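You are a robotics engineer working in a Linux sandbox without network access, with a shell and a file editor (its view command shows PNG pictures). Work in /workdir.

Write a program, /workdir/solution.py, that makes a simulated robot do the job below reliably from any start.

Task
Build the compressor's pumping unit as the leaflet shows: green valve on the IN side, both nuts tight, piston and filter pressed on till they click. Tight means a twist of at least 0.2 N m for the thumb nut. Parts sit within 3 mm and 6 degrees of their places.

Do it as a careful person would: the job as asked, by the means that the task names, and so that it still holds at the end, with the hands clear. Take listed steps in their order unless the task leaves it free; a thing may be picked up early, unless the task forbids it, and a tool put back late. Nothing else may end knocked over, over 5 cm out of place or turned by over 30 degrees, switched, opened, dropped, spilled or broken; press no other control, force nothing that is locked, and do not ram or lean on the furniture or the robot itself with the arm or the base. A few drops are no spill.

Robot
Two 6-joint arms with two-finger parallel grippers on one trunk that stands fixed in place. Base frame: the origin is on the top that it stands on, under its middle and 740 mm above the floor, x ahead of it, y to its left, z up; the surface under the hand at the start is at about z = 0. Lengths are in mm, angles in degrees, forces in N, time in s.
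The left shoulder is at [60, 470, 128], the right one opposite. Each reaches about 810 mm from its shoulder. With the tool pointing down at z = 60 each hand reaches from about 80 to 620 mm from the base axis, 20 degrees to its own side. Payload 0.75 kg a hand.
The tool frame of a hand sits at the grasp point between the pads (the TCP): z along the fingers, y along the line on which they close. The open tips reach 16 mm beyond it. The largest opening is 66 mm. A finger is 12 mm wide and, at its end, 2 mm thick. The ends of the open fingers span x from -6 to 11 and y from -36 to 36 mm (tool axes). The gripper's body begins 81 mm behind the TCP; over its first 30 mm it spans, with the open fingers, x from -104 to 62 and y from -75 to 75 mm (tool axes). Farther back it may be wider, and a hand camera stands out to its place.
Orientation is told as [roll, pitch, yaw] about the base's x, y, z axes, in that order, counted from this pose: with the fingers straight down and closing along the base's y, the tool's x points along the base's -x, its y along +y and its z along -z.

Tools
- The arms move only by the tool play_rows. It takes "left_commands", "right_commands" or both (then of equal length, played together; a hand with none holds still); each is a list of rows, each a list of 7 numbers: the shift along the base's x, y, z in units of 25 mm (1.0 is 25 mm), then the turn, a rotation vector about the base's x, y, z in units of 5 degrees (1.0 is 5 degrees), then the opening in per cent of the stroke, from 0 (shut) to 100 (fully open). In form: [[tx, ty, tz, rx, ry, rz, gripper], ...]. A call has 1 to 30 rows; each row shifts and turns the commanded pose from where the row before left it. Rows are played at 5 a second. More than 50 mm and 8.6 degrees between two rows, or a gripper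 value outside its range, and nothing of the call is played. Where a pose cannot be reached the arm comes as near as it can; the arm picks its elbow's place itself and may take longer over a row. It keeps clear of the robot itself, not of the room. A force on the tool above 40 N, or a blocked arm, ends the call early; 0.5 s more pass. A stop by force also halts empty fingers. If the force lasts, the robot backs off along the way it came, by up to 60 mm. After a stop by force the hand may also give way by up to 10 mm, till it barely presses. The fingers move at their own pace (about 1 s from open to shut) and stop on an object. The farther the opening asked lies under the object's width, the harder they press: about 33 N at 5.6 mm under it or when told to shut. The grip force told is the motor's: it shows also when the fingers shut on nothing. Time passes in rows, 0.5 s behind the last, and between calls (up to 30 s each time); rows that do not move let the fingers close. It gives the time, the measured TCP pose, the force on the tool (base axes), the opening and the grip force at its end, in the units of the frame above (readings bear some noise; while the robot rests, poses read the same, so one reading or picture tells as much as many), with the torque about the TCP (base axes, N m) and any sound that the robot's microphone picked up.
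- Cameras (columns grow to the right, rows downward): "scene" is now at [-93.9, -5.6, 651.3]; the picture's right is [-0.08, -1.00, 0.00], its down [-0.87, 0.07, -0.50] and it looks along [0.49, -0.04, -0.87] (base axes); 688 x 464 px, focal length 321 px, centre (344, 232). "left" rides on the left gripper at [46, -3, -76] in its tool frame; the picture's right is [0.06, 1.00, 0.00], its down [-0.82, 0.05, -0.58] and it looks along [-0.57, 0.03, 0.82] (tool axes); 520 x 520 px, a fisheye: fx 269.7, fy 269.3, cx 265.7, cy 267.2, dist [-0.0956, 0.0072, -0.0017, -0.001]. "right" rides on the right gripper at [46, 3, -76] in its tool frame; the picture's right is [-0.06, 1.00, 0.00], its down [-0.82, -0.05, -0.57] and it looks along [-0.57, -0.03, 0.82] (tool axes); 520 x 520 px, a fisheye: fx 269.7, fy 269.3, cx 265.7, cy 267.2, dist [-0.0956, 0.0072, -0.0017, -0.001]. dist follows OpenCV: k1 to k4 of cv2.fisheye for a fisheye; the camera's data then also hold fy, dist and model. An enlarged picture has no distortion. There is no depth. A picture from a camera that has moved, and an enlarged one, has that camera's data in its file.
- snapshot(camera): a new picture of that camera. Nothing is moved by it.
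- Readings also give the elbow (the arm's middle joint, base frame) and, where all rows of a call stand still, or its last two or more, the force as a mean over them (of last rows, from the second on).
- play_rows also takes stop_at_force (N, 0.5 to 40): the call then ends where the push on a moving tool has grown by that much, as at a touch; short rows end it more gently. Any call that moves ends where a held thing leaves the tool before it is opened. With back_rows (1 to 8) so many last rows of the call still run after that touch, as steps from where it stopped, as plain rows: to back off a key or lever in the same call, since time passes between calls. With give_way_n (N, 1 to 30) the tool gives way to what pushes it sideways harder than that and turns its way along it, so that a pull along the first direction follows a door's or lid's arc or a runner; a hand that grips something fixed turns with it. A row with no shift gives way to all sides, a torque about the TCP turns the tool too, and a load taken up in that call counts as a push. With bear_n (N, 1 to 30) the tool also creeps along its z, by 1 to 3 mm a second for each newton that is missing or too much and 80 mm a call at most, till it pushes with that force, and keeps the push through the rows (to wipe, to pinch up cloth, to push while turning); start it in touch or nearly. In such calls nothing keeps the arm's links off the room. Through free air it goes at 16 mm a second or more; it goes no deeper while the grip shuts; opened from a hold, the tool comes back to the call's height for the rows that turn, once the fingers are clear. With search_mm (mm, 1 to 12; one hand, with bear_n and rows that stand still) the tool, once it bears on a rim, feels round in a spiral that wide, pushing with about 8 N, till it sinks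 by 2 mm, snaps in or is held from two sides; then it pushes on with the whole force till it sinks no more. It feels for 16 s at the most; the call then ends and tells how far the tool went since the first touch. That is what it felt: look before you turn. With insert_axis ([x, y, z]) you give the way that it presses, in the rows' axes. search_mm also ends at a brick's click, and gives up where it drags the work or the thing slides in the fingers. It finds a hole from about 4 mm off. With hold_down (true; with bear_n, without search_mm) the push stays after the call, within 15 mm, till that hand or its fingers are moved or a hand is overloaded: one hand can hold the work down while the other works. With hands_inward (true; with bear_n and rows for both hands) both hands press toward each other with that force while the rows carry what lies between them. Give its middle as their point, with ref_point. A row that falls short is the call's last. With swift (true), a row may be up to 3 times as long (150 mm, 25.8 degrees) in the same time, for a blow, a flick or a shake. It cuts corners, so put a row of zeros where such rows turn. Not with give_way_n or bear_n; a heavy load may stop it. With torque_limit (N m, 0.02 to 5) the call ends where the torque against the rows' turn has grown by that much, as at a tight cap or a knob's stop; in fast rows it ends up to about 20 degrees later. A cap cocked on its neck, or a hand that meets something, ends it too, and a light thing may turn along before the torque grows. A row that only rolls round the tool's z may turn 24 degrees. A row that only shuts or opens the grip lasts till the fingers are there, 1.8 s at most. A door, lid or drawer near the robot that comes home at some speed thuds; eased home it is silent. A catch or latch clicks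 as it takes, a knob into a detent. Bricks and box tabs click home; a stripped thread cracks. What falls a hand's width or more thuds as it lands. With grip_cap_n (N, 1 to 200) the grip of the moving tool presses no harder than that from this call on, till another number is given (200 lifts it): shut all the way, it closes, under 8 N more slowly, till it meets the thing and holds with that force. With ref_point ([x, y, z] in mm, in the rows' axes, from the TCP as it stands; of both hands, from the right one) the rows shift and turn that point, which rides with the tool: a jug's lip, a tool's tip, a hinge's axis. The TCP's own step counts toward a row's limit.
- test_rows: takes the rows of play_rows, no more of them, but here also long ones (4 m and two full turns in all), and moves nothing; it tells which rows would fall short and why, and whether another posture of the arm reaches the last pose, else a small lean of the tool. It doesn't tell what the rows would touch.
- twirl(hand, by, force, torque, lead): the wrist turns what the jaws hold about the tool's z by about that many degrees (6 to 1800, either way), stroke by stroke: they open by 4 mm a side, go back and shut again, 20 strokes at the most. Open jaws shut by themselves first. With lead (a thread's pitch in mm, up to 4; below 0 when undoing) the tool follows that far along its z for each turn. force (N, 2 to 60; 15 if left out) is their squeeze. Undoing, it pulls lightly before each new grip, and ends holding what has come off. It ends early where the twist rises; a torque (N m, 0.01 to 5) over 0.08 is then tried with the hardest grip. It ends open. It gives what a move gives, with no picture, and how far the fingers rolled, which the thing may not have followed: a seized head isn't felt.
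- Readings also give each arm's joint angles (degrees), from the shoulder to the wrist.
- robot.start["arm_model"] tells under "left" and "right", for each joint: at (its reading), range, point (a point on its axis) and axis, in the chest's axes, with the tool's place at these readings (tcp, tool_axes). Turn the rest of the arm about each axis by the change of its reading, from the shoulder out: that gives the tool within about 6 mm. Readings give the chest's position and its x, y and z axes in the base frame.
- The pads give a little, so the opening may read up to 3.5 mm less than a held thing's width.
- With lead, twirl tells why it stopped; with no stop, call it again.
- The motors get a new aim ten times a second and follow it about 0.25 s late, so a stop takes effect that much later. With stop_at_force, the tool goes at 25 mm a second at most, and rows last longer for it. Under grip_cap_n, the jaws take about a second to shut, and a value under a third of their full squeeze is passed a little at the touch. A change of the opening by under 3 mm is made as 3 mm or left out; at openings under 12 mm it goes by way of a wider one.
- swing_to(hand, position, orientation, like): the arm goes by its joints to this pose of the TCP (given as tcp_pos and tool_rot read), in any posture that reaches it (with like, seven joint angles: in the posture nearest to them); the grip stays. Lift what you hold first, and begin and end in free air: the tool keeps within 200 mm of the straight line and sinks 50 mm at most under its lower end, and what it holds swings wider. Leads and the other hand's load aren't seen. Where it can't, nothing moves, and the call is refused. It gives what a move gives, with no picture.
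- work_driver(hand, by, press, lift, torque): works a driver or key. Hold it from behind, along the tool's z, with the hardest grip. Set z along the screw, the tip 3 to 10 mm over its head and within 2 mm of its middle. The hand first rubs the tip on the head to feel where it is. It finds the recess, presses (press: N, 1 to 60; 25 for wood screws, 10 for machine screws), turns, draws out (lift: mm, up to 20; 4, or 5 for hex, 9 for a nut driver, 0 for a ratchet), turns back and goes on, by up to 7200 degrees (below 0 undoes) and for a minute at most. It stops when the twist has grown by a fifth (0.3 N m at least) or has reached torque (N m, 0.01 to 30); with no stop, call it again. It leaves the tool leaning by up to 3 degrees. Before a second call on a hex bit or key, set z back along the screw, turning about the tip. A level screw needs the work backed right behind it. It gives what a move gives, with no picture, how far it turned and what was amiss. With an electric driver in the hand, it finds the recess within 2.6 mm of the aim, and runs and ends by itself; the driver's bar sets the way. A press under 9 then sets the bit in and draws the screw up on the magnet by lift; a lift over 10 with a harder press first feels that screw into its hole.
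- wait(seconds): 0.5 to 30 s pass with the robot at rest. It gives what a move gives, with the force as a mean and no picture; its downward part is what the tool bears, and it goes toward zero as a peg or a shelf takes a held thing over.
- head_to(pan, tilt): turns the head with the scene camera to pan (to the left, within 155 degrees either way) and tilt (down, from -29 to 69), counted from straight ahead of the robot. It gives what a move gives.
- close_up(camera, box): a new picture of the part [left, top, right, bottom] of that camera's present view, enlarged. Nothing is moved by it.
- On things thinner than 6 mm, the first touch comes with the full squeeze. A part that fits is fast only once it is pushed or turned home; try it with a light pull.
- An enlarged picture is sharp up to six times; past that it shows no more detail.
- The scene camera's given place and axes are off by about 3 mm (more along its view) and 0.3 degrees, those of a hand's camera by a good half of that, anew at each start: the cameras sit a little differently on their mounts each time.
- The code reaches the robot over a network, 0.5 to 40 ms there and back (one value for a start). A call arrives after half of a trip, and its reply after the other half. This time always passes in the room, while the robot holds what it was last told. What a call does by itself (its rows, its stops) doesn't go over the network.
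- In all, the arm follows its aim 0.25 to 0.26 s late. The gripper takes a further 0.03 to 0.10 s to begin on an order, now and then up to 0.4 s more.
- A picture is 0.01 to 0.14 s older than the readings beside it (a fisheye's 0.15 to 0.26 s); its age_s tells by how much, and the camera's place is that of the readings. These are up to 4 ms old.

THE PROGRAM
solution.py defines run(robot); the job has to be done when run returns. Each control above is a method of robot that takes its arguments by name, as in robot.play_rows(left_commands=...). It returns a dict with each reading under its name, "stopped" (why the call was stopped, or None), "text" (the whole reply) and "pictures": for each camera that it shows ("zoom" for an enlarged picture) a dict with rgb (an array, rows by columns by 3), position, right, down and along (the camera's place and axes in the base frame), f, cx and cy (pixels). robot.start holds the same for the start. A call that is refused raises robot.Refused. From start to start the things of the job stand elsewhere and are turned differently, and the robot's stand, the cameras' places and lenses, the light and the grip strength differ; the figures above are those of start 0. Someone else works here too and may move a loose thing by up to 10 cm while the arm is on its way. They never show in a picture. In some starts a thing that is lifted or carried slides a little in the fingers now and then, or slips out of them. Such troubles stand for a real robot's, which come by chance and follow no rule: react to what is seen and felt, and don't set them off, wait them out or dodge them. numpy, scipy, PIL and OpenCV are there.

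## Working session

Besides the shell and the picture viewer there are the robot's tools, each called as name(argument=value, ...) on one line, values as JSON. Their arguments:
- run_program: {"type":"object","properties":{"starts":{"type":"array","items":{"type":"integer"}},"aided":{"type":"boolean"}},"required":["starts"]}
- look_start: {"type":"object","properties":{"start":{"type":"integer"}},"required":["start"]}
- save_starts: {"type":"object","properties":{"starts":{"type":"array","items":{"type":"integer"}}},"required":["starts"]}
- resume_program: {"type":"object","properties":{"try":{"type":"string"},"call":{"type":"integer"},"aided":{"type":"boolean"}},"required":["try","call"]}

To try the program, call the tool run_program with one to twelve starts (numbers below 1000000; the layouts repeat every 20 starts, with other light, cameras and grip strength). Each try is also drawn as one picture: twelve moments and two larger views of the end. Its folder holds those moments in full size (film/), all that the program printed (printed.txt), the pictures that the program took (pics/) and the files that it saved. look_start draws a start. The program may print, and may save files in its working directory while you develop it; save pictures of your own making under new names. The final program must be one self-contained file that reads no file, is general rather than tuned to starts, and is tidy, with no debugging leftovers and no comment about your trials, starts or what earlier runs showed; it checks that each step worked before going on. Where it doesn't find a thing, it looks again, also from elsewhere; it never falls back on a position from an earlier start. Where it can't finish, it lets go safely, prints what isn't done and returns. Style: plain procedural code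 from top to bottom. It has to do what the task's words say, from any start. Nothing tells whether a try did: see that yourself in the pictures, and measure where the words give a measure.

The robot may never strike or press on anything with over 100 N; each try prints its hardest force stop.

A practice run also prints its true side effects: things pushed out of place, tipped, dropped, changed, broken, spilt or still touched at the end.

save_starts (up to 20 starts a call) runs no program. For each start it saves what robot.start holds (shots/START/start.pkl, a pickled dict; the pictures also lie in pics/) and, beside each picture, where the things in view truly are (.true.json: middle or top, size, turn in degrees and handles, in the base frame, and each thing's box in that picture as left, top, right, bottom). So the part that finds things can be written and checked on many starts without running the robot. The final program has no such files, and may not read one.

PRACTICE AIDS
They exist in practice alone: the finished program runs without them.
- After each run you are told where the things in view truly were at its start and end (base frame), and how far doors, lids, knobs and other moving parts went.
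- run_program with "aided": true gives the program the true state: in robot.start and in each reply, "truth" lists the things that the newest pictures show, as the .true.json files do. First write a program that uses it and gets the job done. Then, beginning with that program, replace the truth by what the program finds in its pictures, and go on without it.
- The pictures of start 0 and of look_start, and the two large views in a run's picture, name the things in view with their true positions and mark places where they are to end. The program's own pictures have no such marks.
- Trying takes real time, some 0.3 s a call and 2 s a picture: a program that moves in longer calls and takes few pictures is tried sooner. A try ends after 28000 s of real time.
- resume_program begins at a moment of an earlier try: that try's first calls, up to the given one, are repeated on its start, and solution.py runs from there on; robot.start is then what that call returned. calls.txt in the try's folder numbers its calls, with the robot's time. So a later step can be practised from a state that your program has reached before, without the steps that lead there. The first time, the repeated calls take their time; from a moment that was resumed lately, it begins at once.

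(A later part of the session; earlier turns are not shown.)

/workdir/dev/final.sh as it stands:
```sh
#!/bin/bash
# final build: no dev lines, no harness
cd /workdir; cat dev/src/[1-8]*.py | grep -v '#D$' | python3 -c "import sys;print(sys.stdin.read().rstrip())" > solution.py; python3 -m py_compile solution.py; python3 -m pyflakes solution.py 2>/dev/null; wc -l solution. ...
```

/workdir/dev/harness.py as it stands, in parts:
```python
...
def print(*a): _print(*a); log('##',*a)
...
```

```bash
cd /workdir; grep -n "planning\|handling the parts\|finding things\|# -----" solution.py; sed -n 930,1280p solution.py
```

```text
20:# ---------------------------------------------------------------- poses and kinematics
99:# ---------------------------------------------------------------- arms
227:# ---------------------------------------------------------------- cameras
331:# ---------------------------------------------------------------- calibration on the wood's grain
456:# ---------------------------------------------------------------- shapes
582:# ---------------------------------------------------------------- fitting shapes to a picture's edges
688:# ---------------------------------------------------------------- calibration
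744:# ---------------------------------------------------------------- finding things by colour and outline
938:# ---------------------------------------------------------------- planning
1287:# ---------------------------------------------------------------- moving about
1355:# ---------------------------------------------------------------- looking for the parts
1533:# ---------------------------------------------------------------- handling the parts
1793:# ---------------------------------------------------------------- the job

def robot_lumps():
    """The arms' feet and the mast, which leans back."""
    foot = [prism(108, 0, 22), prism(68, 0, 150), box((-200, 0), (-68, 68), (0, 75))]
    return [lump + shoulder(hand) * [1, 1, 0] for hand in SIDE for lump in foot] + [
        prism(50, 0, 45), prism(38, 0, 105), prism(22, 0, 200, -12), prism(22, 0, 300, -42), prism(22, 0, 450, -75)]


# ---------------------------------------------------------------- planning
# The room is a map of heights. A part is a namespace of kind, pose and place ("bench", "hand", "pump").

PAD = np.array([2.5, 0.0, 11.0])
MARGINS = {1.5: np.inf, 3.0: 4.0, 5.0: 2.0, 8.0: 0.9, 11.0: 0.4}
HOVER, RELEASE, PUMP_SHIFT, IMPOSSIBLE = 45.0, 10.0, 42.0, 1000.0
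OPEN_BENCH = np.array([280.0, 0.0])
KNOBS = {"head": (32, 12.0), "crankcase": (81, 10.0)}  # height and width
LOADS = {"finned cylinder": 6.2, "valve plate": 3.0, "head": 3.0}  # N
EASY_TORQUE = 10.3  # N m
KEEP_OUT = [prism(114, 0, 45), prism(102, 0, 68)]  # the robot holds a hand this far off an arm's foot


def room(w, without=None):
    """The heights of all that stands on the bench, grown by each of the margins."""
    lumps = robot_lumps() + w.easel + [lump + shoulder(hand) * [1, 1, 0] for hand in SIDE for lump in KEEP_OUT]
    for part in w.parts:
        if part is not without and part.place != "hand":
            lumps += lumps_at(part.kind, part.pose)
    heights = np.full(MAP_SIZE, -100, np.float32)
    for lump in sorted(lumps, key=lambda lump: lump[:, 2].max()):
        outline = cv2.convexHull(np.rint(lump[:, 1::-1] - MAP_CORNER[::-1]).astype(np.int32))
        cv2.fillConvexPoly(heights, outline, float(lump[:, 2].max()))
    heights[w.clutter] = np.maximum(heights[w.clutter], 90)
    return {margin: np.maximum(cv2.dilate(heights, disc(margin)) + 1.3 + margin / 8, 0) for margin in MARGINS}


def skin(lump, step=7.0):
    """Points all over a lump with a box's eight corners."""
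    corners = lump.reshape(2, 2, 2, 3)
    counts = [int(norm(np.diff(corners, axis=k), axis=-1).max() / step) + 2 for k in range(3)]
    weights = [np.linspace([1, 0], [0, 1], n) for n in counts]
    outside = np.ones(counts, bool)
    outside[1:-1, 1:-1, 1:-1] = False
    return np.einsum("ai,bj,ck,ijkn->abcn", *weights, corners)[outside]


def outline_of(kind):
    form = SHAPES[kind]
    return skin(box(*np.outer([form.length, form.width], [-0.5, 0.5]), (0, form.height)))


@cache
def hand_points(opening):
    return np.vstack([skin(lump, 5.0) for lump in finger_lumps(opening)] + [skin(lump, 9.0) for lump in PALM])


def clash(heights, points):
    """How far the deepest of the points lies under the heights."""
    cells = np.clip(np.rint(points[:, :2] - MAP_CORNER).astype(int), 0, np.subtract(MAP_SIZE, 1))
    return (heights[cells[:, 0], cells[:, 1]] - points[:, 2]).max()


def shoulder_torque(hand, T, q, load):
    """What the shoulder bears, in N m, of the arm's weight and a load."""
    elbow = rot([0, q[1], 0])[0] @ [ELBOW_OFFSET, 0, LINK]
    return (7.9 * (elbow + norm(wrist_of(hand, T)[:2])) + (4 + load) * norm((T[:3, 3] - shoulder(hand))[:2])) / 1000


def strain(w, hand, T, load=0.0):
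    """A cost that grows as the joints near their ends, and is infinite past them. A load should be held close."""
    q = joints_for(w, hand, T)
    slack = np.array([(JOINT_1_END - 0.7 - q[0]) / 3, (q[2] - 30) / (22 + load), (170 - q[2]) / 10,
                      (110 - abs(q[3])) / 40, (124 - q[4]) / 6, (q[4] - 15) / 15, (171 - abs(q[5])) / 30])
    if slack.min() < 0:
        return np.inf
    overload = max(shoulder_torque(hand, T, q, load) - EASY_TORQUE, 0)
    return np.maximum(1 - slack, 0) ** 2 @ [1, 2.5 + load, 1, 1, 1, 1, 1] + (q[5] / 300) ** 2 + 6 * overload ** 2


def awkwardness(w, hand, T, rise, opening, heights, load=0.0):
    """The cost of bringing the open hand straight down to a pose. Poses that have met a setback cost more."""
    cost = strain(w, hand, T, load)
    cost = cost if cost == np.inf else max(cost, strain(w, hand, shifted(T, rise * UP), load))
    if cost < np.inf:
        points = apply(T, hand_points(opening))
        cost += next((fine for margin, fine in MARGINS.items() if clash(heights[margin], points) > 0), 0.0)
        cost += sum(1.5 for P in w.setbacks if norm((P - T)[:2, 3]) < 25 and norm((P - T)[:3, :3]) < 0.5)
    return cost


def alike(kind, T):
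    """The poses in which a part looks as in this one. A round part's y axis stays level."""
    step = 15 if SHAPES[kind].round and abs(T[2, 2]) > 0.9 else 180
    return [T @ screw([0, 0, 0, 0, 0, angle]) for angle in range(0, 360, step)]


def lean_of(T):
    return np.degrees(np.arctan2(-T[2, 0], -T[2, 2]))


def handles(kind, T):
    """Where a part can be pinched: the point in its frame, the width there, the hand's twist and roll, and a cost.

    The first is the one for mounting it; the others only serve to get it out of an awkward place."""
    form, stands = SHAPES[kind], abs(T[2, 2]) > 0.9
    if abs(T[2, 1]) > 0.9:
        ways = [((0, 0, form.height / 2), form.height, twist, 0, 0) for twist in (0, 180)]
    elif not form.round:
        height = form.grip if stands else max(form.grip, 10.5)
        ways = [((along, 0, height), form.width, twist, 0, (along / 15) ** 2 + abs(twist) / 4)
                for along in (0, -15, 15, -30, 30) for twist in (0, -8, 8, -16, 16) if form.width < STROKE]
    elif stands:
        ways = [((0, 0, form.grip), form.width, twist, 0, abs(twist) / 5) for twist in (0, -5, 5)]
    else:
        ways = [((0, 0, form.height * (0.5 + along)), form.width, twist, roll,
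                 6 * abs(along) + abs(twist) / 6 + abs(roll) / 12)
                for along in (0, -0.3, 0.3) for twist in (0, -20, 20) for roll in (0, -15, 15, -30, 30)]
        ways += [((0, 0, form.height / 2), form.height, 90 + twist, 0, 1 + abs(twist) / 6) for twist in (0, -12, 12)]
    if kind in KNOBS:
        ways += [((0, 0, KNOBS[kind][0]), KNOBS[kind][1], twist, 0, 1.5) for twist in range(0, 180, 10)]
    return ways


def grasps(kind, T, rough=True):
    """Ways to take a part, each with the tool's pose, the part's pose in the tool, the opening and a cost."""
    for frame in alike(kind, T):
        across = frame[:2, 2 if abs(frame[2, 1]) > 0.9 else 1]
        heading = np.degrees(np.arctan2(-across[0], across[1]))
        for k, (point, width, twist, roll, cost) in enumerate(handles(kind, T)[:None if rough else 1]):
            for lean in (*range(-55, 60, 5), 58, 61):
                R = rot([0, 0, heading + twist]) @ rot([roll, 0, 0]) @ rot([0, -lean, 0]) @ DOWN
                tool = pose(apply(frame, point), R) @ pose(-PAD)
                for play_room in (18, 10)[:1 + (rough and width < 45)]:
                    opening = min(STROKE, width + play_room)
                    tips = np.vstack([finger_corners(FINGER[0], opening, side) for side in (-1, 1)])
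                    raised = shifted(tool, max(0.0, 2.8 - apply(tool, tips)[:, 2].min()) * UP)
                    if raised[2, 3] - tool[2, 3] < 7:
                        yield SimpleNamespace(tool=raised, held=inv(raised) @ frame, opening=opening, width=width,
                                              load=LOADS.get(kind, 0.0), clean=k == 0,
                                              cost=cost + (lean / 35) ** 2 + (18 - play_room) / 5)


def picks_of(w, part, heights):
    """The grasps that a hand can reach, cheapest first."""
    picks = [SimpleNamespace(**{**vars(grasp), "hand": hand, "cost": grasp.cost + cost})
             for grasp in grasps(part.kind, part.pose) for hand in SIDE
             for cost in [awkwardness(w, hand, grasp.tool, HOVER, grasp.opening, heights, grasp.load)] if cost < np.inf]
    return sorted(picks, key=lambda pick: pick.cost)


def fingers_clear(kind, held, opening):
    """Whether the open hand keeps off the part itself."""
    points = apply(inv(held), hand_points(opening))
    return all((points @ planes[:, :3].T + planes[:, 3]).max(1).min() > 1.2 for planes in SHAPES[kind].solids)


def best_release(w, hand, grasp, goals, rise, heights, screwed=False):
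    """The cheapest goal for a part that is held so: cost, goal, and how far the hand can turn clockwise from it."""
    opening = min(STROKE, grasp.width + RELEASE)
    costs = np.array([awkwardness(w, hand, goal @ inv(grasp.held), rise, opening, heights, grasp.load)
                      for goal in goals])
    sweeps = np.zeros(len(goals))
    if screwed:
        means = np.cumsum([np.roll(costs, k) for k in range(21)], axis=0)[4:].T / np.arange(5, 22)
        totals = means + 450 / np.arange(60, 301, 15)
        costs, sweeps = totals.min(1), 60 + 15 * totals.argmin(1)
    best = int(np.argmin(costs))
    return costs[best], goals[best], sweeps[best]


def best_mounting(w, kind, hand, grasp, seat, heights):
    """The like for its seat on the pump, where the hand should lean as little as it can."""
    lean = abs(lean_of(seat @ inv(grasp.held)))
    if lean > 31 or not grasp.clean:
        return np.inf, None, 0
    cost, goal, sweep = best_release(w, hand, grasp, alike(kind, seat), STUD_TOP + 20 - seat[2, 3], heights,
                                     kind == "nut")
    return cost + (lean / (15 if kind in ("piston", "nut", "filter") else 22)) ** 2, goal, sweep


def mounting_costs(w, kind, seat, heights):
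    """What it costs each hand to mount a part that stands free."""
    ways = [grasp for grasp in grasps(kind, resting(kind, 0, 0, 0), rough=False) if grasp.tool[1, 1] > 0.999]
    return {hand: min(best_mounting(w, kind, hand, grasp, seat, heights)[0] + grasp.cost for grasp in ways)
            for hand in SIDE}


def lifted(hand, T, z):
    """The pose at another height. Rather than stretch the arm far, the tool leans outward and is drawn in."""
    reach = np.clip(norm(wrist_of(hand, T)), 565, 592)
    for lean in (15, 0, 0, 0, 0):
        T = pose([*T[:2, 3], z], T[:3, :3])
        wrist = wrist_of(hand, T)
        excess, outward = max(np.hypot(*wrist[:2]) - np.sqrt(reach ** 2 - wrist[2] ** 2), 0), unit(wrist * [1, 1, 0])
        tweak = np.r_[-excess * outward * (not lean), np.cross(outward, UP) * min(excess / 3.5, lean)]
        q = inverse(hand, tweaked(T, tweak))
        T = forward(hand, [*q[:4], min(q[4], 122), q[5]])
    return T


def pressing_pose(w, part, rise, alongs, steepest, favoured=None):
    """The hand whose shut fingertips best bear on a part's top, at one of these points along it, and its pose there."""
    heights, ways = room(w, part), []
    for along, yaw, lean in product(alongs, range(0, 360, 15), range(-steepest, steepest + 1, 5)):
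        T = tool_pose([0, 0, 0], yaw, lean)
        tips = apply(T, finger_corners(FINGER[0], 0, 1)[::2])
        lowest = np.average(tips, axis=0, weights=np.exp(tips[:, 2].min() - tips[:, 2]))
        T = shifted(T, apply(part.pose, [along, 0, SHAPES[part.kind].height]) - lowest)
        ways += [(awkwardness(w, hand, T, rise, 0, heights) + (2 * lean / steepest) ** 2 + (hand != favoured), hand, T)
                 for hand in SIDE]
    way = first_allowed(w, ways)
    if way is None:
        raise Setback("no hand can press on the " + part.kind)
    return way


def robot_allows(w, hand, T):
    """Asks the robot whether the arm keeps clear of its own body on the way down to a pose."""
    make_way_for(w, hand)
    start, goal = read_pose(w, hand), reading_for(w, hand, T)
    high = [lifted(hand, P, 200) for P in (start, goal)]
    descent = [shifted(goal, rise * UP) for rise in (HOVER + 5, HOVER / 2, 0)]
    rows = rows_of(w, hand, [start, high[0], *route(hand, *high)[2::4], high[1], *descent])
    short = call(w, "test_rows", **{hand + "_commands": rows}).get(hand + " hand would fall short", "")
    return all(int(row) <= len(rows) - len(descent) for row in re.findall(r"\d+", short.split("(")[0]))


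def first_allowed(w, ways):
    """The hand and pose of the cheapest of these ways that the robot allows, or None."""
    return next(((hand, T) for cost, hand, T in sorted(ways, key=lambda way: way[0])[:8]
                 if cost < np.inf and robot_allows(w, hand, T)), None)


def fetching_cost(w, kind, T, mounting):
    """Roughly what it costs to take an upright part from this pose on to the pump."""
    heading = np.degrees(np.arctan2(T[1, 0], T[0, 0]))
    yaws, leans = ((-60, 0, 60), [0]) if SHAPES[kind].round else ((heading, heading + 180), [0, -25, 25])
    return min(mounting[hand] + strain(w, hand, tool_pose(T[:3, 3] + 60 * UP, yaw, lean), LOADS.get(kind, 0.0))
               + (lean / 25) ** 2 for hand, yaw, lean in product(SIDE, yaws, leans))


def resting_places(w, part, mounting, heights):
    """Clear places for a part on the bench, cheapest first: the cost of going on from there, and its poses."""
    kind, form, places = part.kind, SHAPES[part.kind], []
    clearance = cv2.distanceTransform((heights[1.5] == 0).astype(np.uint8), cv2.DIST_L2, 3)
    for x, y in np.mgrid[134:421:36, -360:361:36].reshape(2, -1).T:
        for heading in [0] if form.round else range(0, 180, 30):
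            T = resting(kind, x, y, heading)
            spine = apply(T, np.outer([-0.5, 0, 0.5], [form.length - 0.8 * form.width, 0, 0]) * (not form.round))
            free = clearance[tuple(np.rint(spine[:, :2] - MAP_CORNER).astype(int).T)].min() - form.width / 2
            if free > 22:
                cost = 2.5 + (40 / free) ** 2 + norm([x, y] - part.pose[:2, 3]) / 300
                places.append((cost + fetching_cost(w, kind, T, mounting), alike(kind, T)))
    places.sort(key=lambda place: place[0])
    if part.pose[2, 2] < 0.9:
        for cost, upright in places[:40:4]:
            for heading in range(0, 360, 30):
                lying = resting(kind, *upright[0][:2, 3], heading, TIPPED)
                places.append((cost + 8 + raising_cost(w, kind, lying, heading, heights), [lying]))
    return sorted((place for place in places if place[0] < np.inf), key=lambda place: place[0])


def raising_cost(w, kind, lying, heading, heights):
    """The cost of standing a lying part up where it lies."""
    upright, costs = resting(kind, *middle_of(kind, lying)[:2], heading), [np.inf]
    for grasp in grasps(kind, lying, rough=False):
        for goal in (upright, upright @ screw([0, 0, 0, 0, 0, 180])) if abs(abs(lean_of(grasp.tool)) - 45) < 1 else ():
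            after = shifted(goal @ inv(grasp.held), 4 * UP)
            if abs(lean_of(after)) < 56 and grasp.tool[:3, 1] @ after[:3, 1] > 0.9:
                costs += [sum(awkwardness(w, hand, T, HOVER, grasp.opening, heights) for T in (grasp.tool, after))
                          for hand in SIDE]
    return min(costs)


def best_resting(w, hand, grasp, places, heights, bound=np.inf):
    """The cheapest of the places on the bench for a part that is held so, and the part's pose there."""
    best = bound, None
    for place_cost, goals in places:
        tool = goals[0] @ inv(grasp.held)
        place_cost += (lean_of(tool) / 50) ** 2
        if abs(lean_of(tool)) < 62 and abs(tool[2, 1]) < 0.55 and place_cost < best[0]:
            cost, goal, _ = best_release(w, hand, grasp, goals, HOVER, heights)
            best = min(best, (place_cost + cost, goal), key=lambda way: way[0])
    return best


def plan_move(w, part, seat=None):
    """The best next move for a part: onto its seat, or to a better place on the bench. None if there is none.

    Without a seat, the part is only taken well away from the pump."""
    kind, heights, mount = part.kind, room(w, part), seat is not None
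    mounting = mounting_costs(w, kind, seat, heights) if mount else dict.fromkeys(SIDE, 0.0)
    places, picks, onwards = resting_places(w, part, mounting, heights), picks_of(w, part, heights), {}
    places = [place for place in places if mount or norm((place[1][0] - w.crankcase.pose)[:2, 3]) > 190]

    def onward(pick):
        if not fingers_clear(kind, pick.held, pick.opening):
            return np.inf, None, 0, False
        cost, goal, sweep = best_mounting(w, kind, pick.hand, pick, seat, heights) if mount else (np.inf, None, 0)
        other_cost, place = best_resting(w, pick.hand, pick, places, heights, cost)
        return (cost, goal, sweep, True) if place is None else (other_cost, place, 0, False)

    for _ in range(80):
        best, best_total = None, np.inf
        for pick in picks:
            if pick.cost + min(mounting.values()) - 1 + (not pick.clean) * 3.5 < best_total:
                key = (pick.hand, pick.opening, *np.round(pick.held[:3], 2).ravel())
                onwards[key] = onwards.get(key) or onward(pick)
                cost, pick.goal, pick.sweep, pick.final = onwards[key]
                pick.total = pick.cost + cost
                if pick.total < best_total:
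                    best, best_total = pick, pick.total
        if best is None or robot_allows(w, best.hand, best.tool):
            return best
        for pick in picks:
            apart = norm((pick.tool - best.tool)[:3, :3]) + (pick.hand != best.hand)
            pick.cost += np.inf if apart < 0.05 else 1.5 * (apart < 0.4)
    return None


def in_the_way(w, shift):
    """The loose parts that the crankcase would come too near if it were shifted so."""
    frame = inv(shifted(w.crankcase.pose, shift) @ pose([0, 10, 0]))
    return [part for part in w.parts if part.place == "bench"
            and (abs(apply(frame, np.vstack(lumps_at(part.kind, part.pose)))[:, :2]) < [80, 67]).all(1).any()]


def hindrance(w, shift):
    """The cost of the whole job with the pump shifted so. A step that no hand can do costs IMPOSSIBLE."""
    mock, cleared, total = SimpleNamespace(**vars(w)), in_the_way(w, shift) if shift.any() else [], 0.0
    mock.parts = [SimpleNamespace(kind=part.kind, place=part.place,
                                  pose=shifted(part.pose, shift * (part.place == "pump")))
                  for part in others(w, *cleared)]
    for step in w.steps:
        seat, fetching = shifted(seat_of(w, step), shift), 12.0
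        loose = [(min([pick.cost for pick in picks_of(w, part, room(mock, part))], default=IMPOSSIBLE), part)
                 for part in mock.parts if part.kind == step.kind and part.place == "bench"]
        if loose:
            fetching, part = min(loose, key=lambda way: way[0])
            mock.parts = others(mock, part)
        total += fetching + min(*mounting_costs(w, step.kind, seat, room(mock)).values(), IMPOSSIBLE)
        mock.parts.append(SimpleNamespace(kind=step.kind, place="pump", pose=seat))
    return total


def plan_shift(w):
    """A small shift of the pump that makes the job possible where it is not: the grasp on its rod and the shift."""
    best, least = None, hindrance(w, np.zeros(3))
    picks = picks_of(w, w.crankcase, room(w)) if least >= IMPOSSIBLE else []
    for angle in range(-90, 270, 30) if picks else []:
        shift = (w.pump_home + rot([0, 0, angle]) @ [PUMP_SHIFT, 0, 0] - w.crankcase.pose[:3, 3]) * [1, 1, 0]
        pick = next((pick for pick in picks if strain(w, pick.hand, shifted(pick.tool, shift)) < np.inf), None)
```

```bash
cd /workdir; sed -n 1280,1445p solution.py; echo ......; sed -n 1525,1795p solution.py
```

```text
        pick = next((pick for pick in picks if strain(w, pick.hand, shifted(pick.tool, shift)) < np.inf), None)
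        total = hindrance(w, shift) + IMPOSSIBLE / 2 if pick else np.inf
        if total < least:
            best, least = (pick, shift), total
    return best


# ---------------------------------------------------------------- moving about


def must(reply):
    if reply["stopped"]:
        raise Setback(reply["stopped"])
    return reply


def travel(w, hand, goal, load=None):
    """Lifts the hand, carries it over all that stands in the way, and lowers it onto the goal."""
    heights, start = room(w)[11.0], true_pose(w, hand)
    points = hand_points(round(w.now[hand + "_opening"]))
    if load:
        points = np.vstack([points, apply(load.held, outline_of(load.kind))])
    for z in np.arange(max(start[2, 3], goal[2, 3]), 420, 15):
        first, last = lifted(hand, start, z), lifted(hand, goal, z)
        if all(clash(heights, apply(T, points)) < -20 for T in [first, *route(hand, first, last, 15)]):
            break
    for _ in range(3):
        now = true_pose(w, hand)[2, 3]
        if now < z - 8:
            must(move(w, hand, *(lifted(hand, start, h) for h in np.arange(z + 5, now + 10, -22)[::-1]), step=35))
    must(move(w, hand, last, step=40))
    must(move(w, hand, *(lifted(hand, goal, h) for h in np.arange(goal[2, 3] + 18, z, 18)[::-1]), goal, rest=2))


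def park(w, *hands):
    for hand in hands:
        if norm(miss_of(w, hand, park_pose(hand))) > 30:
            travel(w, hand, park_pose(hand))


def make_way_for(w, hand):
    park(w, *(other for other in SIDE if other != hand))


def miss_of(w, hand, goal):
    return true_pose(w, hand)[:3, 3] - goal[:3, 3]


def settle(w, hand, goal, within):
    """Comes down to a pose in free air.

    The joints stick at small steps and then overshoot, so each try starts from above and mends only part of a miss."""
    must(move(w, hand, shifted(goal, 9 * UP), step=10))
    miss = np.zeros(3)
    for tries in range(6):
        aim = shifted(goal, 0.35 * miss)
        must(move(w, hand, shifted(aim, 8 * UP), aim, step=5))
        miss, goal = miss_of(w, hand, goal), pose(goal[:3, 3], true_pose(w, hand)[:3, :3])
        if norm(miss * [1, 1, 0.5]) < within * (1 + tries / 8):
            break
    if norm(miss) > 5:
        raise Setback("the hand cannot get to its place")


def sink(w, hand, depth):
    """Goes straight down by so much, or till something holds the tool up."""
    stage, owed = 9.0, 0.0
    while depth > 0.7 and owed < 9:
        before, stage = true_pose(w, hand)[2, 3], min(stage, depth + 2)
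        must(nudge(w, hand, -stage * UP, step=5))
        gain = before - true_pose(w, hand)[2, 3]
        depth, owed = depth - gain, stage - gain + owed * (gain < 2.5)
        stage = 5.0 if owed > 3 else 16.0


# ---------------------------------------------------------------- looking for the parts


def solids_of(parts):
    return [planes for part in parts for planes in placed_solids(SHAPES[part.kind].solids, part.pose)]


def others(w, *skipped):
    return [part for part in w.parts if all(part is not other for other in skipped)]


def move_pump(w, motion):
    for part in w.parts:
        if part.place == "pump":
            part.pose = motion @ part.pose


def read_labels(w, paints, eye):
    """Finds the green IN and the red OUT label, which tell the crankcase's front and its inlet's side."""
    patch = np.mgrid[24:47, -46:-37, 7:8].reshape(3, -1).T

    def share(colour, T, side):
        cells = np.rint(cast(eye, apply(T, patch * [side, 1, 1])) - MAP_CORNER).astype(int)
        return paints[colour][tuple(np.clip(cells, 0, np.subtract(MAP_SIZE, 1)).T)].mean()

    score, T, side = max(((share("green", T, side) + share("red", T, -side), T, side)
                          for T in alike("crankcase", w.crankcase.pose) for side in (-1, 1)), key=lambda way: way[0])
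    if score > 0.5:
        w.crankcase.pose, w.inlet_side = T, side


def find_pump(w, views, paints):
    """Finds the crankcase, and carries along what is mounted on it."""
    found = max(guesses(views, paints, "crankcase", 0.35), key=lambda guess: guess.merit, default=None)
    if found is None:
        return False
    if w.crankcase is None:
        w.crankcase, w.pump_home, found.place = found, found.pose[:3, 3].copy(), "pump"
        w.parts.append(found)
    T = max(alike("crankcase", found.pose), key=lambda T: T[:3, 0] @ w.crankcase.pose[:3, 0])
    move_pump(w, T @ inv(w.crankcase.pose))
    return True


def missing_kinds(w):
    kinds = [step.kind for step in w.steps]
    for part in others(w, w.crankcase):
        kinds.remove(part.kind)
    return kinds


def take_stock(w, views):
    """Adds what these views of the bench show to the known parts. Returns the colours that are left over."""
    eye, paints = views[0].pose[:3, 3], colours(flatten(views))
    if views[0].hand:
        blank(paints, eye, [apply(views[0].tool, lump) for lump in finger_lumps(views[0].opening)], 4)
    else:
        w.easel = easel_lumps(paints)
    blank(paints, eye, robot_lumps() + w.easel, 2)
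    w.pump_seen = w.pump_seen or find_pump(w, views, paints)
    if w.pump_seen and not w.inlet_side:
        read_labels(w, paints, eye)
    blank(paints, eye, [lump for part in w.parts for lump in lumps_at(part.kind, part.pose)], 3)
    w.parts += identify(views, paints, missing_kinds(w), w.refuted)
    return paints


def look_down_on(w, x, y):
    """Brings a hand's camera over a spot. Returns a wide and an enlarged view, or nothing where no hand reaches."""
    heights = room(w)
    ways = [(awkwardness(w, hand, T, 0, STROKE, heights) + (lean / 30) ** 2, hand, T) for hand in SIDE
            for yaw in range(0, 360, 30) for lean in (-20, 0, 20) for T in [tool_pose([x, y, 230], yaw, lean)]]
    hand, T = first_allowed(w, ways) or (None, None)
    if hand is None:
        return []
    w.opening[hand] = STROKE
    travel(w, hand, T)
    return [sight(w, hand), close_up(w, hand, box((x - 90, x + 90), (y - 90, y + 90), [0]))]


def survey(w, tiles):
    """Finds the pump and every loose part anew: with the head's camera, and what is hidden from it with the hands'."""
    w.parts, w.pump_seen = [part for part in w.parts if part.place == "pump"], False
    paints, eye = take_stock(w, tiles), tiles[0].pose[:3, 3]
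    middle = w.crankcase.pose[:2, 3] if w.crankcase else OPEN_BENCH
    behind = unit(middle - eye[:2])
    spots = [middle + 110 * behind + [0, aside] for aside in (0, 70, -70)] + sorted(
        np.mgrid[130:401:135, -450:451:180].reshape(2, -1).T, key=lambda spot: norm(spot - middle))
    for spot in spots:
        if missing_kinds(w) or not (w.pump_seen and w.inlet_side):
            views = look_down_on(w, *spot)
......
    for z in np.arange(0, most + 3, 6):
        edges = visible_edges(view, [(form, shifted(seat, z * UP))], solids_of(others(w, step.part)))
        motion, share = fit_edges(view, edges, seat, [1.2, 1.2, 2.5, 0, 0, 0.5 * (not form.round)])
        fits.append((share, z + motion[2, 3]))
    share, gap = max(fits)
    return gap if share > 0.7 and gap > -3 else None


# ---------------------------------------------------------------- handling the parts


def holds(w, part):
    return w.now[part.plan.hand + "_opening"] > part.plan.width - 5


def grip(w, part):
    plan = part.plan
    set_opening(w, plan.hand, plan.width - 9)
    if not holds(w, part) or w.now[plan.hand + "_opening"] > plan.width + (2 if plan.clean else 9):
        raise Setback("the fingers have missed the " + part.kind)


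def let_go(w, part):
    """Stops bearing down, and opens the fingers."""
    nudge(w, part.plan.hand, 0.5 * UP)
    must(set_opening(w, part.plan.hand, max(part.plan.width + RELEASE, w.now[part.plan.hand + "_opening"] + 6)))


def take(w, part, plan):
    """Measures a part on the bench from above and grips it. Returns the pose that the tool was to have."""
    hand, part.plan = plan.hand, plan
    make_way_for(w, hand)
    w.opening[hand] = plan.opening
    travel(w, hand, shifted(plan.tool, HOVER * UP))
    sight(w, hand)
    motion = locate(w, hand, part)
    part.pose, grasp = motion @ part.pose, motion @ plan.tool
    settle(w, hand, grasp, 1.6)
    grip(w, part)
    return grasp


def pick_up(w, part, plan):
    grasp = take(w, part, plan)
    slip = inv(true_pose(w, plan.hand)) @ grasp
    part.held = pose(slip[:3, 3] * [1, 0, 1], rot(rotvec(slip[:3, :3]) * [0, 1, 0])) @ plan.held
    part.place, part.home = "hand", part.pose
    must(move(w, plan.hand, shifted(grasp, HOVER * UP), step=10, rest=2))


def draw_in(w, part):
    """Where a load is too far out for the shoulder, the elbow lifts it and the wrist curls it inward."""
    hand, q = part.plan.hand, read_joints(w, part.plan.hand)
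    if shoulder_torque(hand, read_pose(w, hand), q, part.plan.load) > EASY_TORQUE + 1:
        T = forward(hand, q - [0, 0, 10, 0, 0, 0])
        wrist = shoulder(hand) + wrist_of(hand, T)
        curl = screw(np.r_[wrist, min(45, 122 - q[4]) * unit(np.cross(UP, wrist_of(hand, T)))]) @ pose(-wrist)
        must(play(w, hand, rows_of(w, hand, [read_pose(w, hand), T, *route(hand, T, curl @ T)])))


def set_down(w, part, place):
    """Lowers the held part till it stands on the bench, or the fingertips nearly do, and lets go."""
    hand = part.plan.hand
    travel(w, hand, shifted(place @ inv(part.held), HOVER * UP), part)
    with suppress(Setback):
        check_hold(w, hand, part)
    goal = place @ inv(part.held)
    if strain(w, hand, goal) < np.inf:
        must(move(w, hand, shifted(goal, 30 * UP), step=10))
    tips = apply(true_pose(w, hand), hand_points(round(w.now[hand + "_opening"])))[:, 2].min()
    with suppress(Setback):
        sink(w, hand, min((true_pose(w, hand) @ part.held - place)[2, 3] + 1, tips - 2))
    off = (true_pose(w, hand) @ part.held - place)[:3, 3]
    if off[2] > 12:
        raise Setback("the %s cannot be set down" % part.kind)
    part.pose, part.place = shifted(place, off * [1, 1, 0]), "bench"
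    let_go(w, part)
    must(nudge(w, hand, (HOVER + 5) * UP, step=10))


def put_aside(w, part):
    """Sets the held part down on a clear place, or else where it came from."""
    heights = room(w)
    places = resting_places(w, part, dict.fromkeys(SIDE, 0.0), heights)
    place = best_resting(w, part.plan.hand, part.plan, places, heights)[1]
    set_down(w, part, part.home if place is None else place)


def relocate(w, part):
    """Moves a part on the bench to a better place away from the pump, if there is a way to."""
    plan = plan_move(w, part)
    if plan:
        pick_up(w, part, plan)
        set_down(w, part, plan.goal)


def shift_pump(w, pick, shift):
    """Draws the crankcase over the bench by its rod."""
    grasp = take(w, w.crankcase, pick)
    must(move(w, pick.hand, shifted(grasp, shift + UP), step=4, rest=2))
    let_go(w, w.crankcase)
    must(nudge(w, pick.hand, 100 * UP, step=10))
    move_pump(w, pose(shift))


def over_seat(step):
    """How far over its seat a part passes clear of the studs."""
    return (STUD_TOP + 20 - step.z) * UP


def put_on(w, part, step):
    """Brings the held part down onto its seat, and keeps hold of it. Where it catches, the next try aims aside."""
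    hand, seat, aside = part.plan.hand, inv(w.crankcase.pose) @ part.plan.goal, np.zeros(3)
    most_above, most_aside = (1.5, 2.5) if step.kind == "nut" else (3, 4)
    for _ in range(4):
        travel(w, hand, shifted(w.crankcase.pose @ seat @ inv(part.held), over_seat(step)), part)
        sight(w, hand)
        locate_pump(w, hand)
        check_hold(w, hand, part)
        goal = shifted(w.crankcase.pose @ seat @ inv(part.held), aside)
        settle(w, hand, shifted(goal, (step.entry - step.z + 4) * UP), 1.0)
        sink(w, hand, miss_of(w, hand, goal)[2] - max(step.rest - 2, 0))
        off = (true_pose(w, hand) @ part.held)[:3, 3] - seat_of(w, step)[:3, 3]
        clicked = step.kind in CLICKING and w.clicks
        if clicked or (off[2] < step.rest + most_above and norm(off[:2]) < most_aside):
            part.pose, part.place, step.part = shifted(w.crankcase.pose @ seat, step.rest * UP), "pump", part
            return
        aside = -1.2 * unit(rot([0, 0, 35]) @ off * [1, 1, 0])
    raise Setback("the %s does not go on" % part.kind)


def take_hold_again(w, step):
    """Grips a part that was left on the pump, and sets it as far down as it goes by itself."""
    part, hand = step.part, step.part.plan.hand
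    make_way_for(w, hand)
    w.opening[hand] = min(STROKE, part.plan.width + RELEASE)
    travel(w, hand, shifted(part.pose @ inv(part.plan.held), over_seat(step)))
    sight(w, hand)
    locate_pump(w, hand)
    gap = gap_under(w, hand, step, step.entry - step.z)
    if gap is None:
        w.parts, step.part = others(w, part), None
        raise Setback("the %s is not on the pump" % step.kind)
    part.pose[2, 3] = seat_of(w, step)[2, 3] + gap
    settle(w, hand, part.pose @ inv(part.plan.held), 1.2)
    grip(w, part)
    sink(w, hand, gap - step.rest)
    part.pose[2, 3] -= max(gap - step.rest, 0)


def withdraw(w, step):
    """Lets go of a part on the pump and lifts the hand off it."""
    let_go(w, step.part)
    must(nudge(w, step.part.plan.hand, over_seat(step) + 5 * UP, step=15, rest=2))


def bear_on(w, hand, touch):
    """Brings the shut fingertips down onto something."""
    set_opening(w, hand, 0)
    settle(w, hand, shifted(touch, 4 * UP), 1.2)
    sink(w, hand, 6)


def draw_out(w, part):
    """Draws a block that no hand can grip toward the open bench, with the fingertips in one of its stud holes."""
    hand, touch = pressing_pose(w, part, HOVER, (-STUD_X, STUD_X), 60)
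    heights, outline = room(w, part)[3.0], apply(part.pose, outline_of(part.kind)) + 2 * UP
    shifts = [rot([0, 0, angle]) @ [far, 0, 0] for far in (25, 50) for angle in range(0, 360, 15)]
    shifts = [shift for shift in shifts
              if clash(heights, outline + shift) < 0 and strain(w, hand, shifted(touch, shift)) < np.inf]
    shift = min(shifts, key=lambda shift: norm(((part.pose[:3, 3] + shift)[:2] - OPEN_BENCH) * [1, 0.5]))
    w.opening[hand] = STROKE
    travel(w, hand, shifted(touch, HOVER * UP))
    sight(w, hand)
    bear_on(w, hand, locate(w, hand, part) @ touch)
    must(nudge(w, hand, shift, step=4))
    must(nudge(w, hand, (HOVER + 10) * UP, step=10))


def press_home(w, step):
    """Presses on a part's top with shut fingertips, harder and harder till it clicks. Returns the hand that did."""
    rise = STUD_TOP + 10 - step.z
    hand, touch = pressing_pose(w, step.part, rise, [0], 30, step.part.plan.hand)
    above, touch = shifted(touch, rise * UP), inv(w.crankcase.pose) @ touch
    w.opening[hand] = STROKE
    travel(w, hand, above)
    sight(w, hand)
    locate_pump(w, hand)
    touch = w.crankcase.pose @ touch
    bear_on(w, hand, touch)
    for force in (18, 22, 26, 30):
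        if not w.clicks:
            stand_still(w, hand, 6, bear_n=force, insert_axis=[0, 0, -1])
    must(move(w, hand, shifted(touch, 25 * UP), above, step=15))
    set_opening(w, hand, STROKE)
    if not w.clicks:
        raise Setback("the %s has not clicked" % step.kind)
    return hand


def swing(w, hand, T, axis, first, last, pace=22.0, **options):
    """Takes the tool round an upright axis, from one angle past the pose T to another, sinking as the thread does."""
    radius = norm((T[:3, 3] - WRIST_TO_TCP * T[:3, 2] - axis)[:2])
    count = int(np.ceil(abs(last - first) / min(pace, 570 / radius)))
    goals = [pose(axis) @ screw([0, 0, PITCH * angle / 360, 0, 0, angle]) @ pose(-axis) @ T
             for angle in np.linspace(first, last, count + 1)[1:]]
    return move(w, hand, *goals, swift=True, **options)


def stroke(w, nut, angles, pace, limit, pull=0.0):
    """Turns the held nut clockwise by way of these angles, up to a torque. Returns the hardest twist that it felt."""
    hand, twist = nut.plan.hand, 0.0
    start = shifted(true_pose(w, hand), pull)
    for first, last in zip(angles, angles[1:]):
        reply = swing(w, hand, start, nut.pose[:3, 3] + pull, -first, -last, pace, rest=0, torque_limit=limit)
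        if "torque" in (reply["stopped"] or ""):
            return limit
        twist = max(twist, must(reply)[hand + "_ft_torque"][2] - WRIST_FRICTION)
    return twist


def new_grip(w, step):
    """Lets go of the nut, turns the hand back above it, finds it anew and grips it."""
    nut, hand = step.part, step.part.plan.hand
    angle = (20 - rotvec((true_pose(w, hand) @ nut.plan.held @ inv(nut.pose))[:3, :3])[2]) % 360 - 20
    nut.pose[2, 3] = max(nut.pose[2, 3] - PITCH * angle / 360, seat_of(w, step)[2, 3])
    let_go(w, nut)
    must(nudge(w, hand, 22 * UP, step=10))
    must(swing(w, hand, shifted(nut.pose @ inv(nut.plan.held), 20 * UP), nut.pose[:3, 3], -max(angle, 5), 0, rest=3))
    motion = locate(w, hand, nut)
    move_pump(w, pose(motion[:3, 3] * [1, 1, 0]))
    nut.pose[2, 3] += motion[2, 3] / 2
    settle(w, hand, shifted(nut.pose @ inv(nut.plan.held), -2 * UP), 1.4)
    grip(w, nut)


def turn_over(w, step):
    """Takes the held nut off its stud, and stands it on the bench the other way up, by quarter turns."""
    nut, step.part = step.part, None
    nut.place, nut.held = "hand", inv(true_pose(w, nut.plan.hand)) @ nut.pose
    must(nudge(w, nut.plan.hand, over_seat(step), step=5))
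    put_aside(w, nut)
    nut.pose = turned_over(nut)
    for _ in range(4):
        if nut.pose[2, 2] < 0.9:
            relocate(w, nut)


def screw_down(w, step):
    """Runs the held nut down its stud, then wrings it slowly: the weaker the fingers' hold, the more often.

    The strokes pull against the way that the pump has crept. A nut that is upside down finds no thread."""
    nut, twists, home = step.part, [], step.part.pose[:3, 3].copy()
    needed, idle = 360 * NUT_TRAVEL / PITCH, 0
    for _ in range(18 + int(needed / nut.plan.sweep)):
        if twists:
            twist = stroke(w, nut, range(0, 37, 6), 0.5, 2 * TIGHT)
        else:
            crept = (nut.pose[:3, 3] - home) * [1, 1, 0]
            twist = stroke(w, nut, [0, nut.plan.sweep], 22.0, SEATED, -unit(crept) * min(norm(crept) / 2, 4))
        twists, idle = (twists + [twist], 0) if twist >= SEATED else ([], idle + nut.plan.sweep)
        if len(twists) > 3 and max(twists) >= TIGHT and np.median(twists[1:]) + 0.02 * len(twists) >= 1.6 * TIGHT:
            return
        new_grip(w, step)
        if idle > 1.3 * needed:
            turn_over(w, step)
            break
    raise Setback("the nut does not get tight")
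# ---------------------------------------------------------------- the job

# The leaflet's steps: the part, its seat toward the IN side and its height, the height at which it first
```

```bash
cd /workdir; python3 - <<'EOF'
import glob
for f in sorted(glob.glob('dev/src/[1-7]*.py')):
    s=open(f).read().rstrip('\n')+'\n\n\n'; open(f,'w').write(s)
EOF
dev/final.sh; grep -n -B3 '^# -----' solution.py | cut -c1-90; awk 'length>120' solution.py; python3 - <<'EOF'
import ast,re
s=open('/workdir/solution.py').read(); t=ast.parse(s)
names=[n.name for n in t.body if isinstance(n,(ast.FunctionDef,ast.ClassDef))]+[x.id for n in t.body if isinstance(n,ast.Assign) for tg in n.targets for x in ast.walk(tg) if isinstance(x,ast.Name)]
print([n for n in names if len(re.findall(r'\b'+n+r'\b',s))<2])
print(re.findall(r'\bopen\(|pickle|truth',s))
EOF
cp solution.py dev/solution_081.py; rm -rf dev/src_081; cp -r dev/src dev/src_081
```

```text
1913 solution.py
342:    r, g, b = np.moveaxis(np.log(rgb.astype(np.float32) + 4), -1, 0)
17-from scipy.spatial import ConvexHull
18-from scipy.spatial.transform import Rotation
19-
20:# ---------------------------------------------------------------- poses and kinematics
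--
96-    return pose(position, rot([0, 0, yaw]) @ rot([0, -lean, 0]) @ DOWN)
97-
98-
99:# ---------------------------------------------------------------- arms
--
224-    return stand_still(w, hand, 1, **options)
225-
226-
227:# ---------------------------------------------------------------- cameras
--
328-    return tiles
329-
330-
331:# ---------------------------------------------------------------- calibration on the 
--
453-    w.grain = grain(flatten(tiles))
454-
455-
456:# ---------------------------------------------------------------- shapes
--
579-    return out
580-
581-
582:# ---------------------------------------------------------------- fitting shapes to a
--
685-    return max(fits, key=lambda fit: fit[1])
686-
687-
688:# ---------------------------------------------------------------- calibration
--
741-    return w
742-
743-
744:# ---------------------------------------------------------------- finding things by c
--
935-        prism(50, 0, 45), prism(38, 0, 105), prism(22, 0, 200, -12), prism(22, 0, 300,
936-
937-
938:# ---------------------------------------------------------------- planning
--
1284-    return best
1285-
1286-
1287:# ---------------------------------------------------------------- moving about
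--
1352-        stage = 5.0 if owed > 3 else 16.0
1353-
1354-
1355:# ---------------------------------------------------------------- looking for the pa
--
1530-    return gap if share > 0.7 and gap > -3 else None
1531-
1532-
1533:# ---------------------------------------------------------------- handling the parts
--
1792-    raise Setback("the nut does not get tight")
1793-
1794-
1795:# ---------------------------------------------------------------- the job
[]
[]
```

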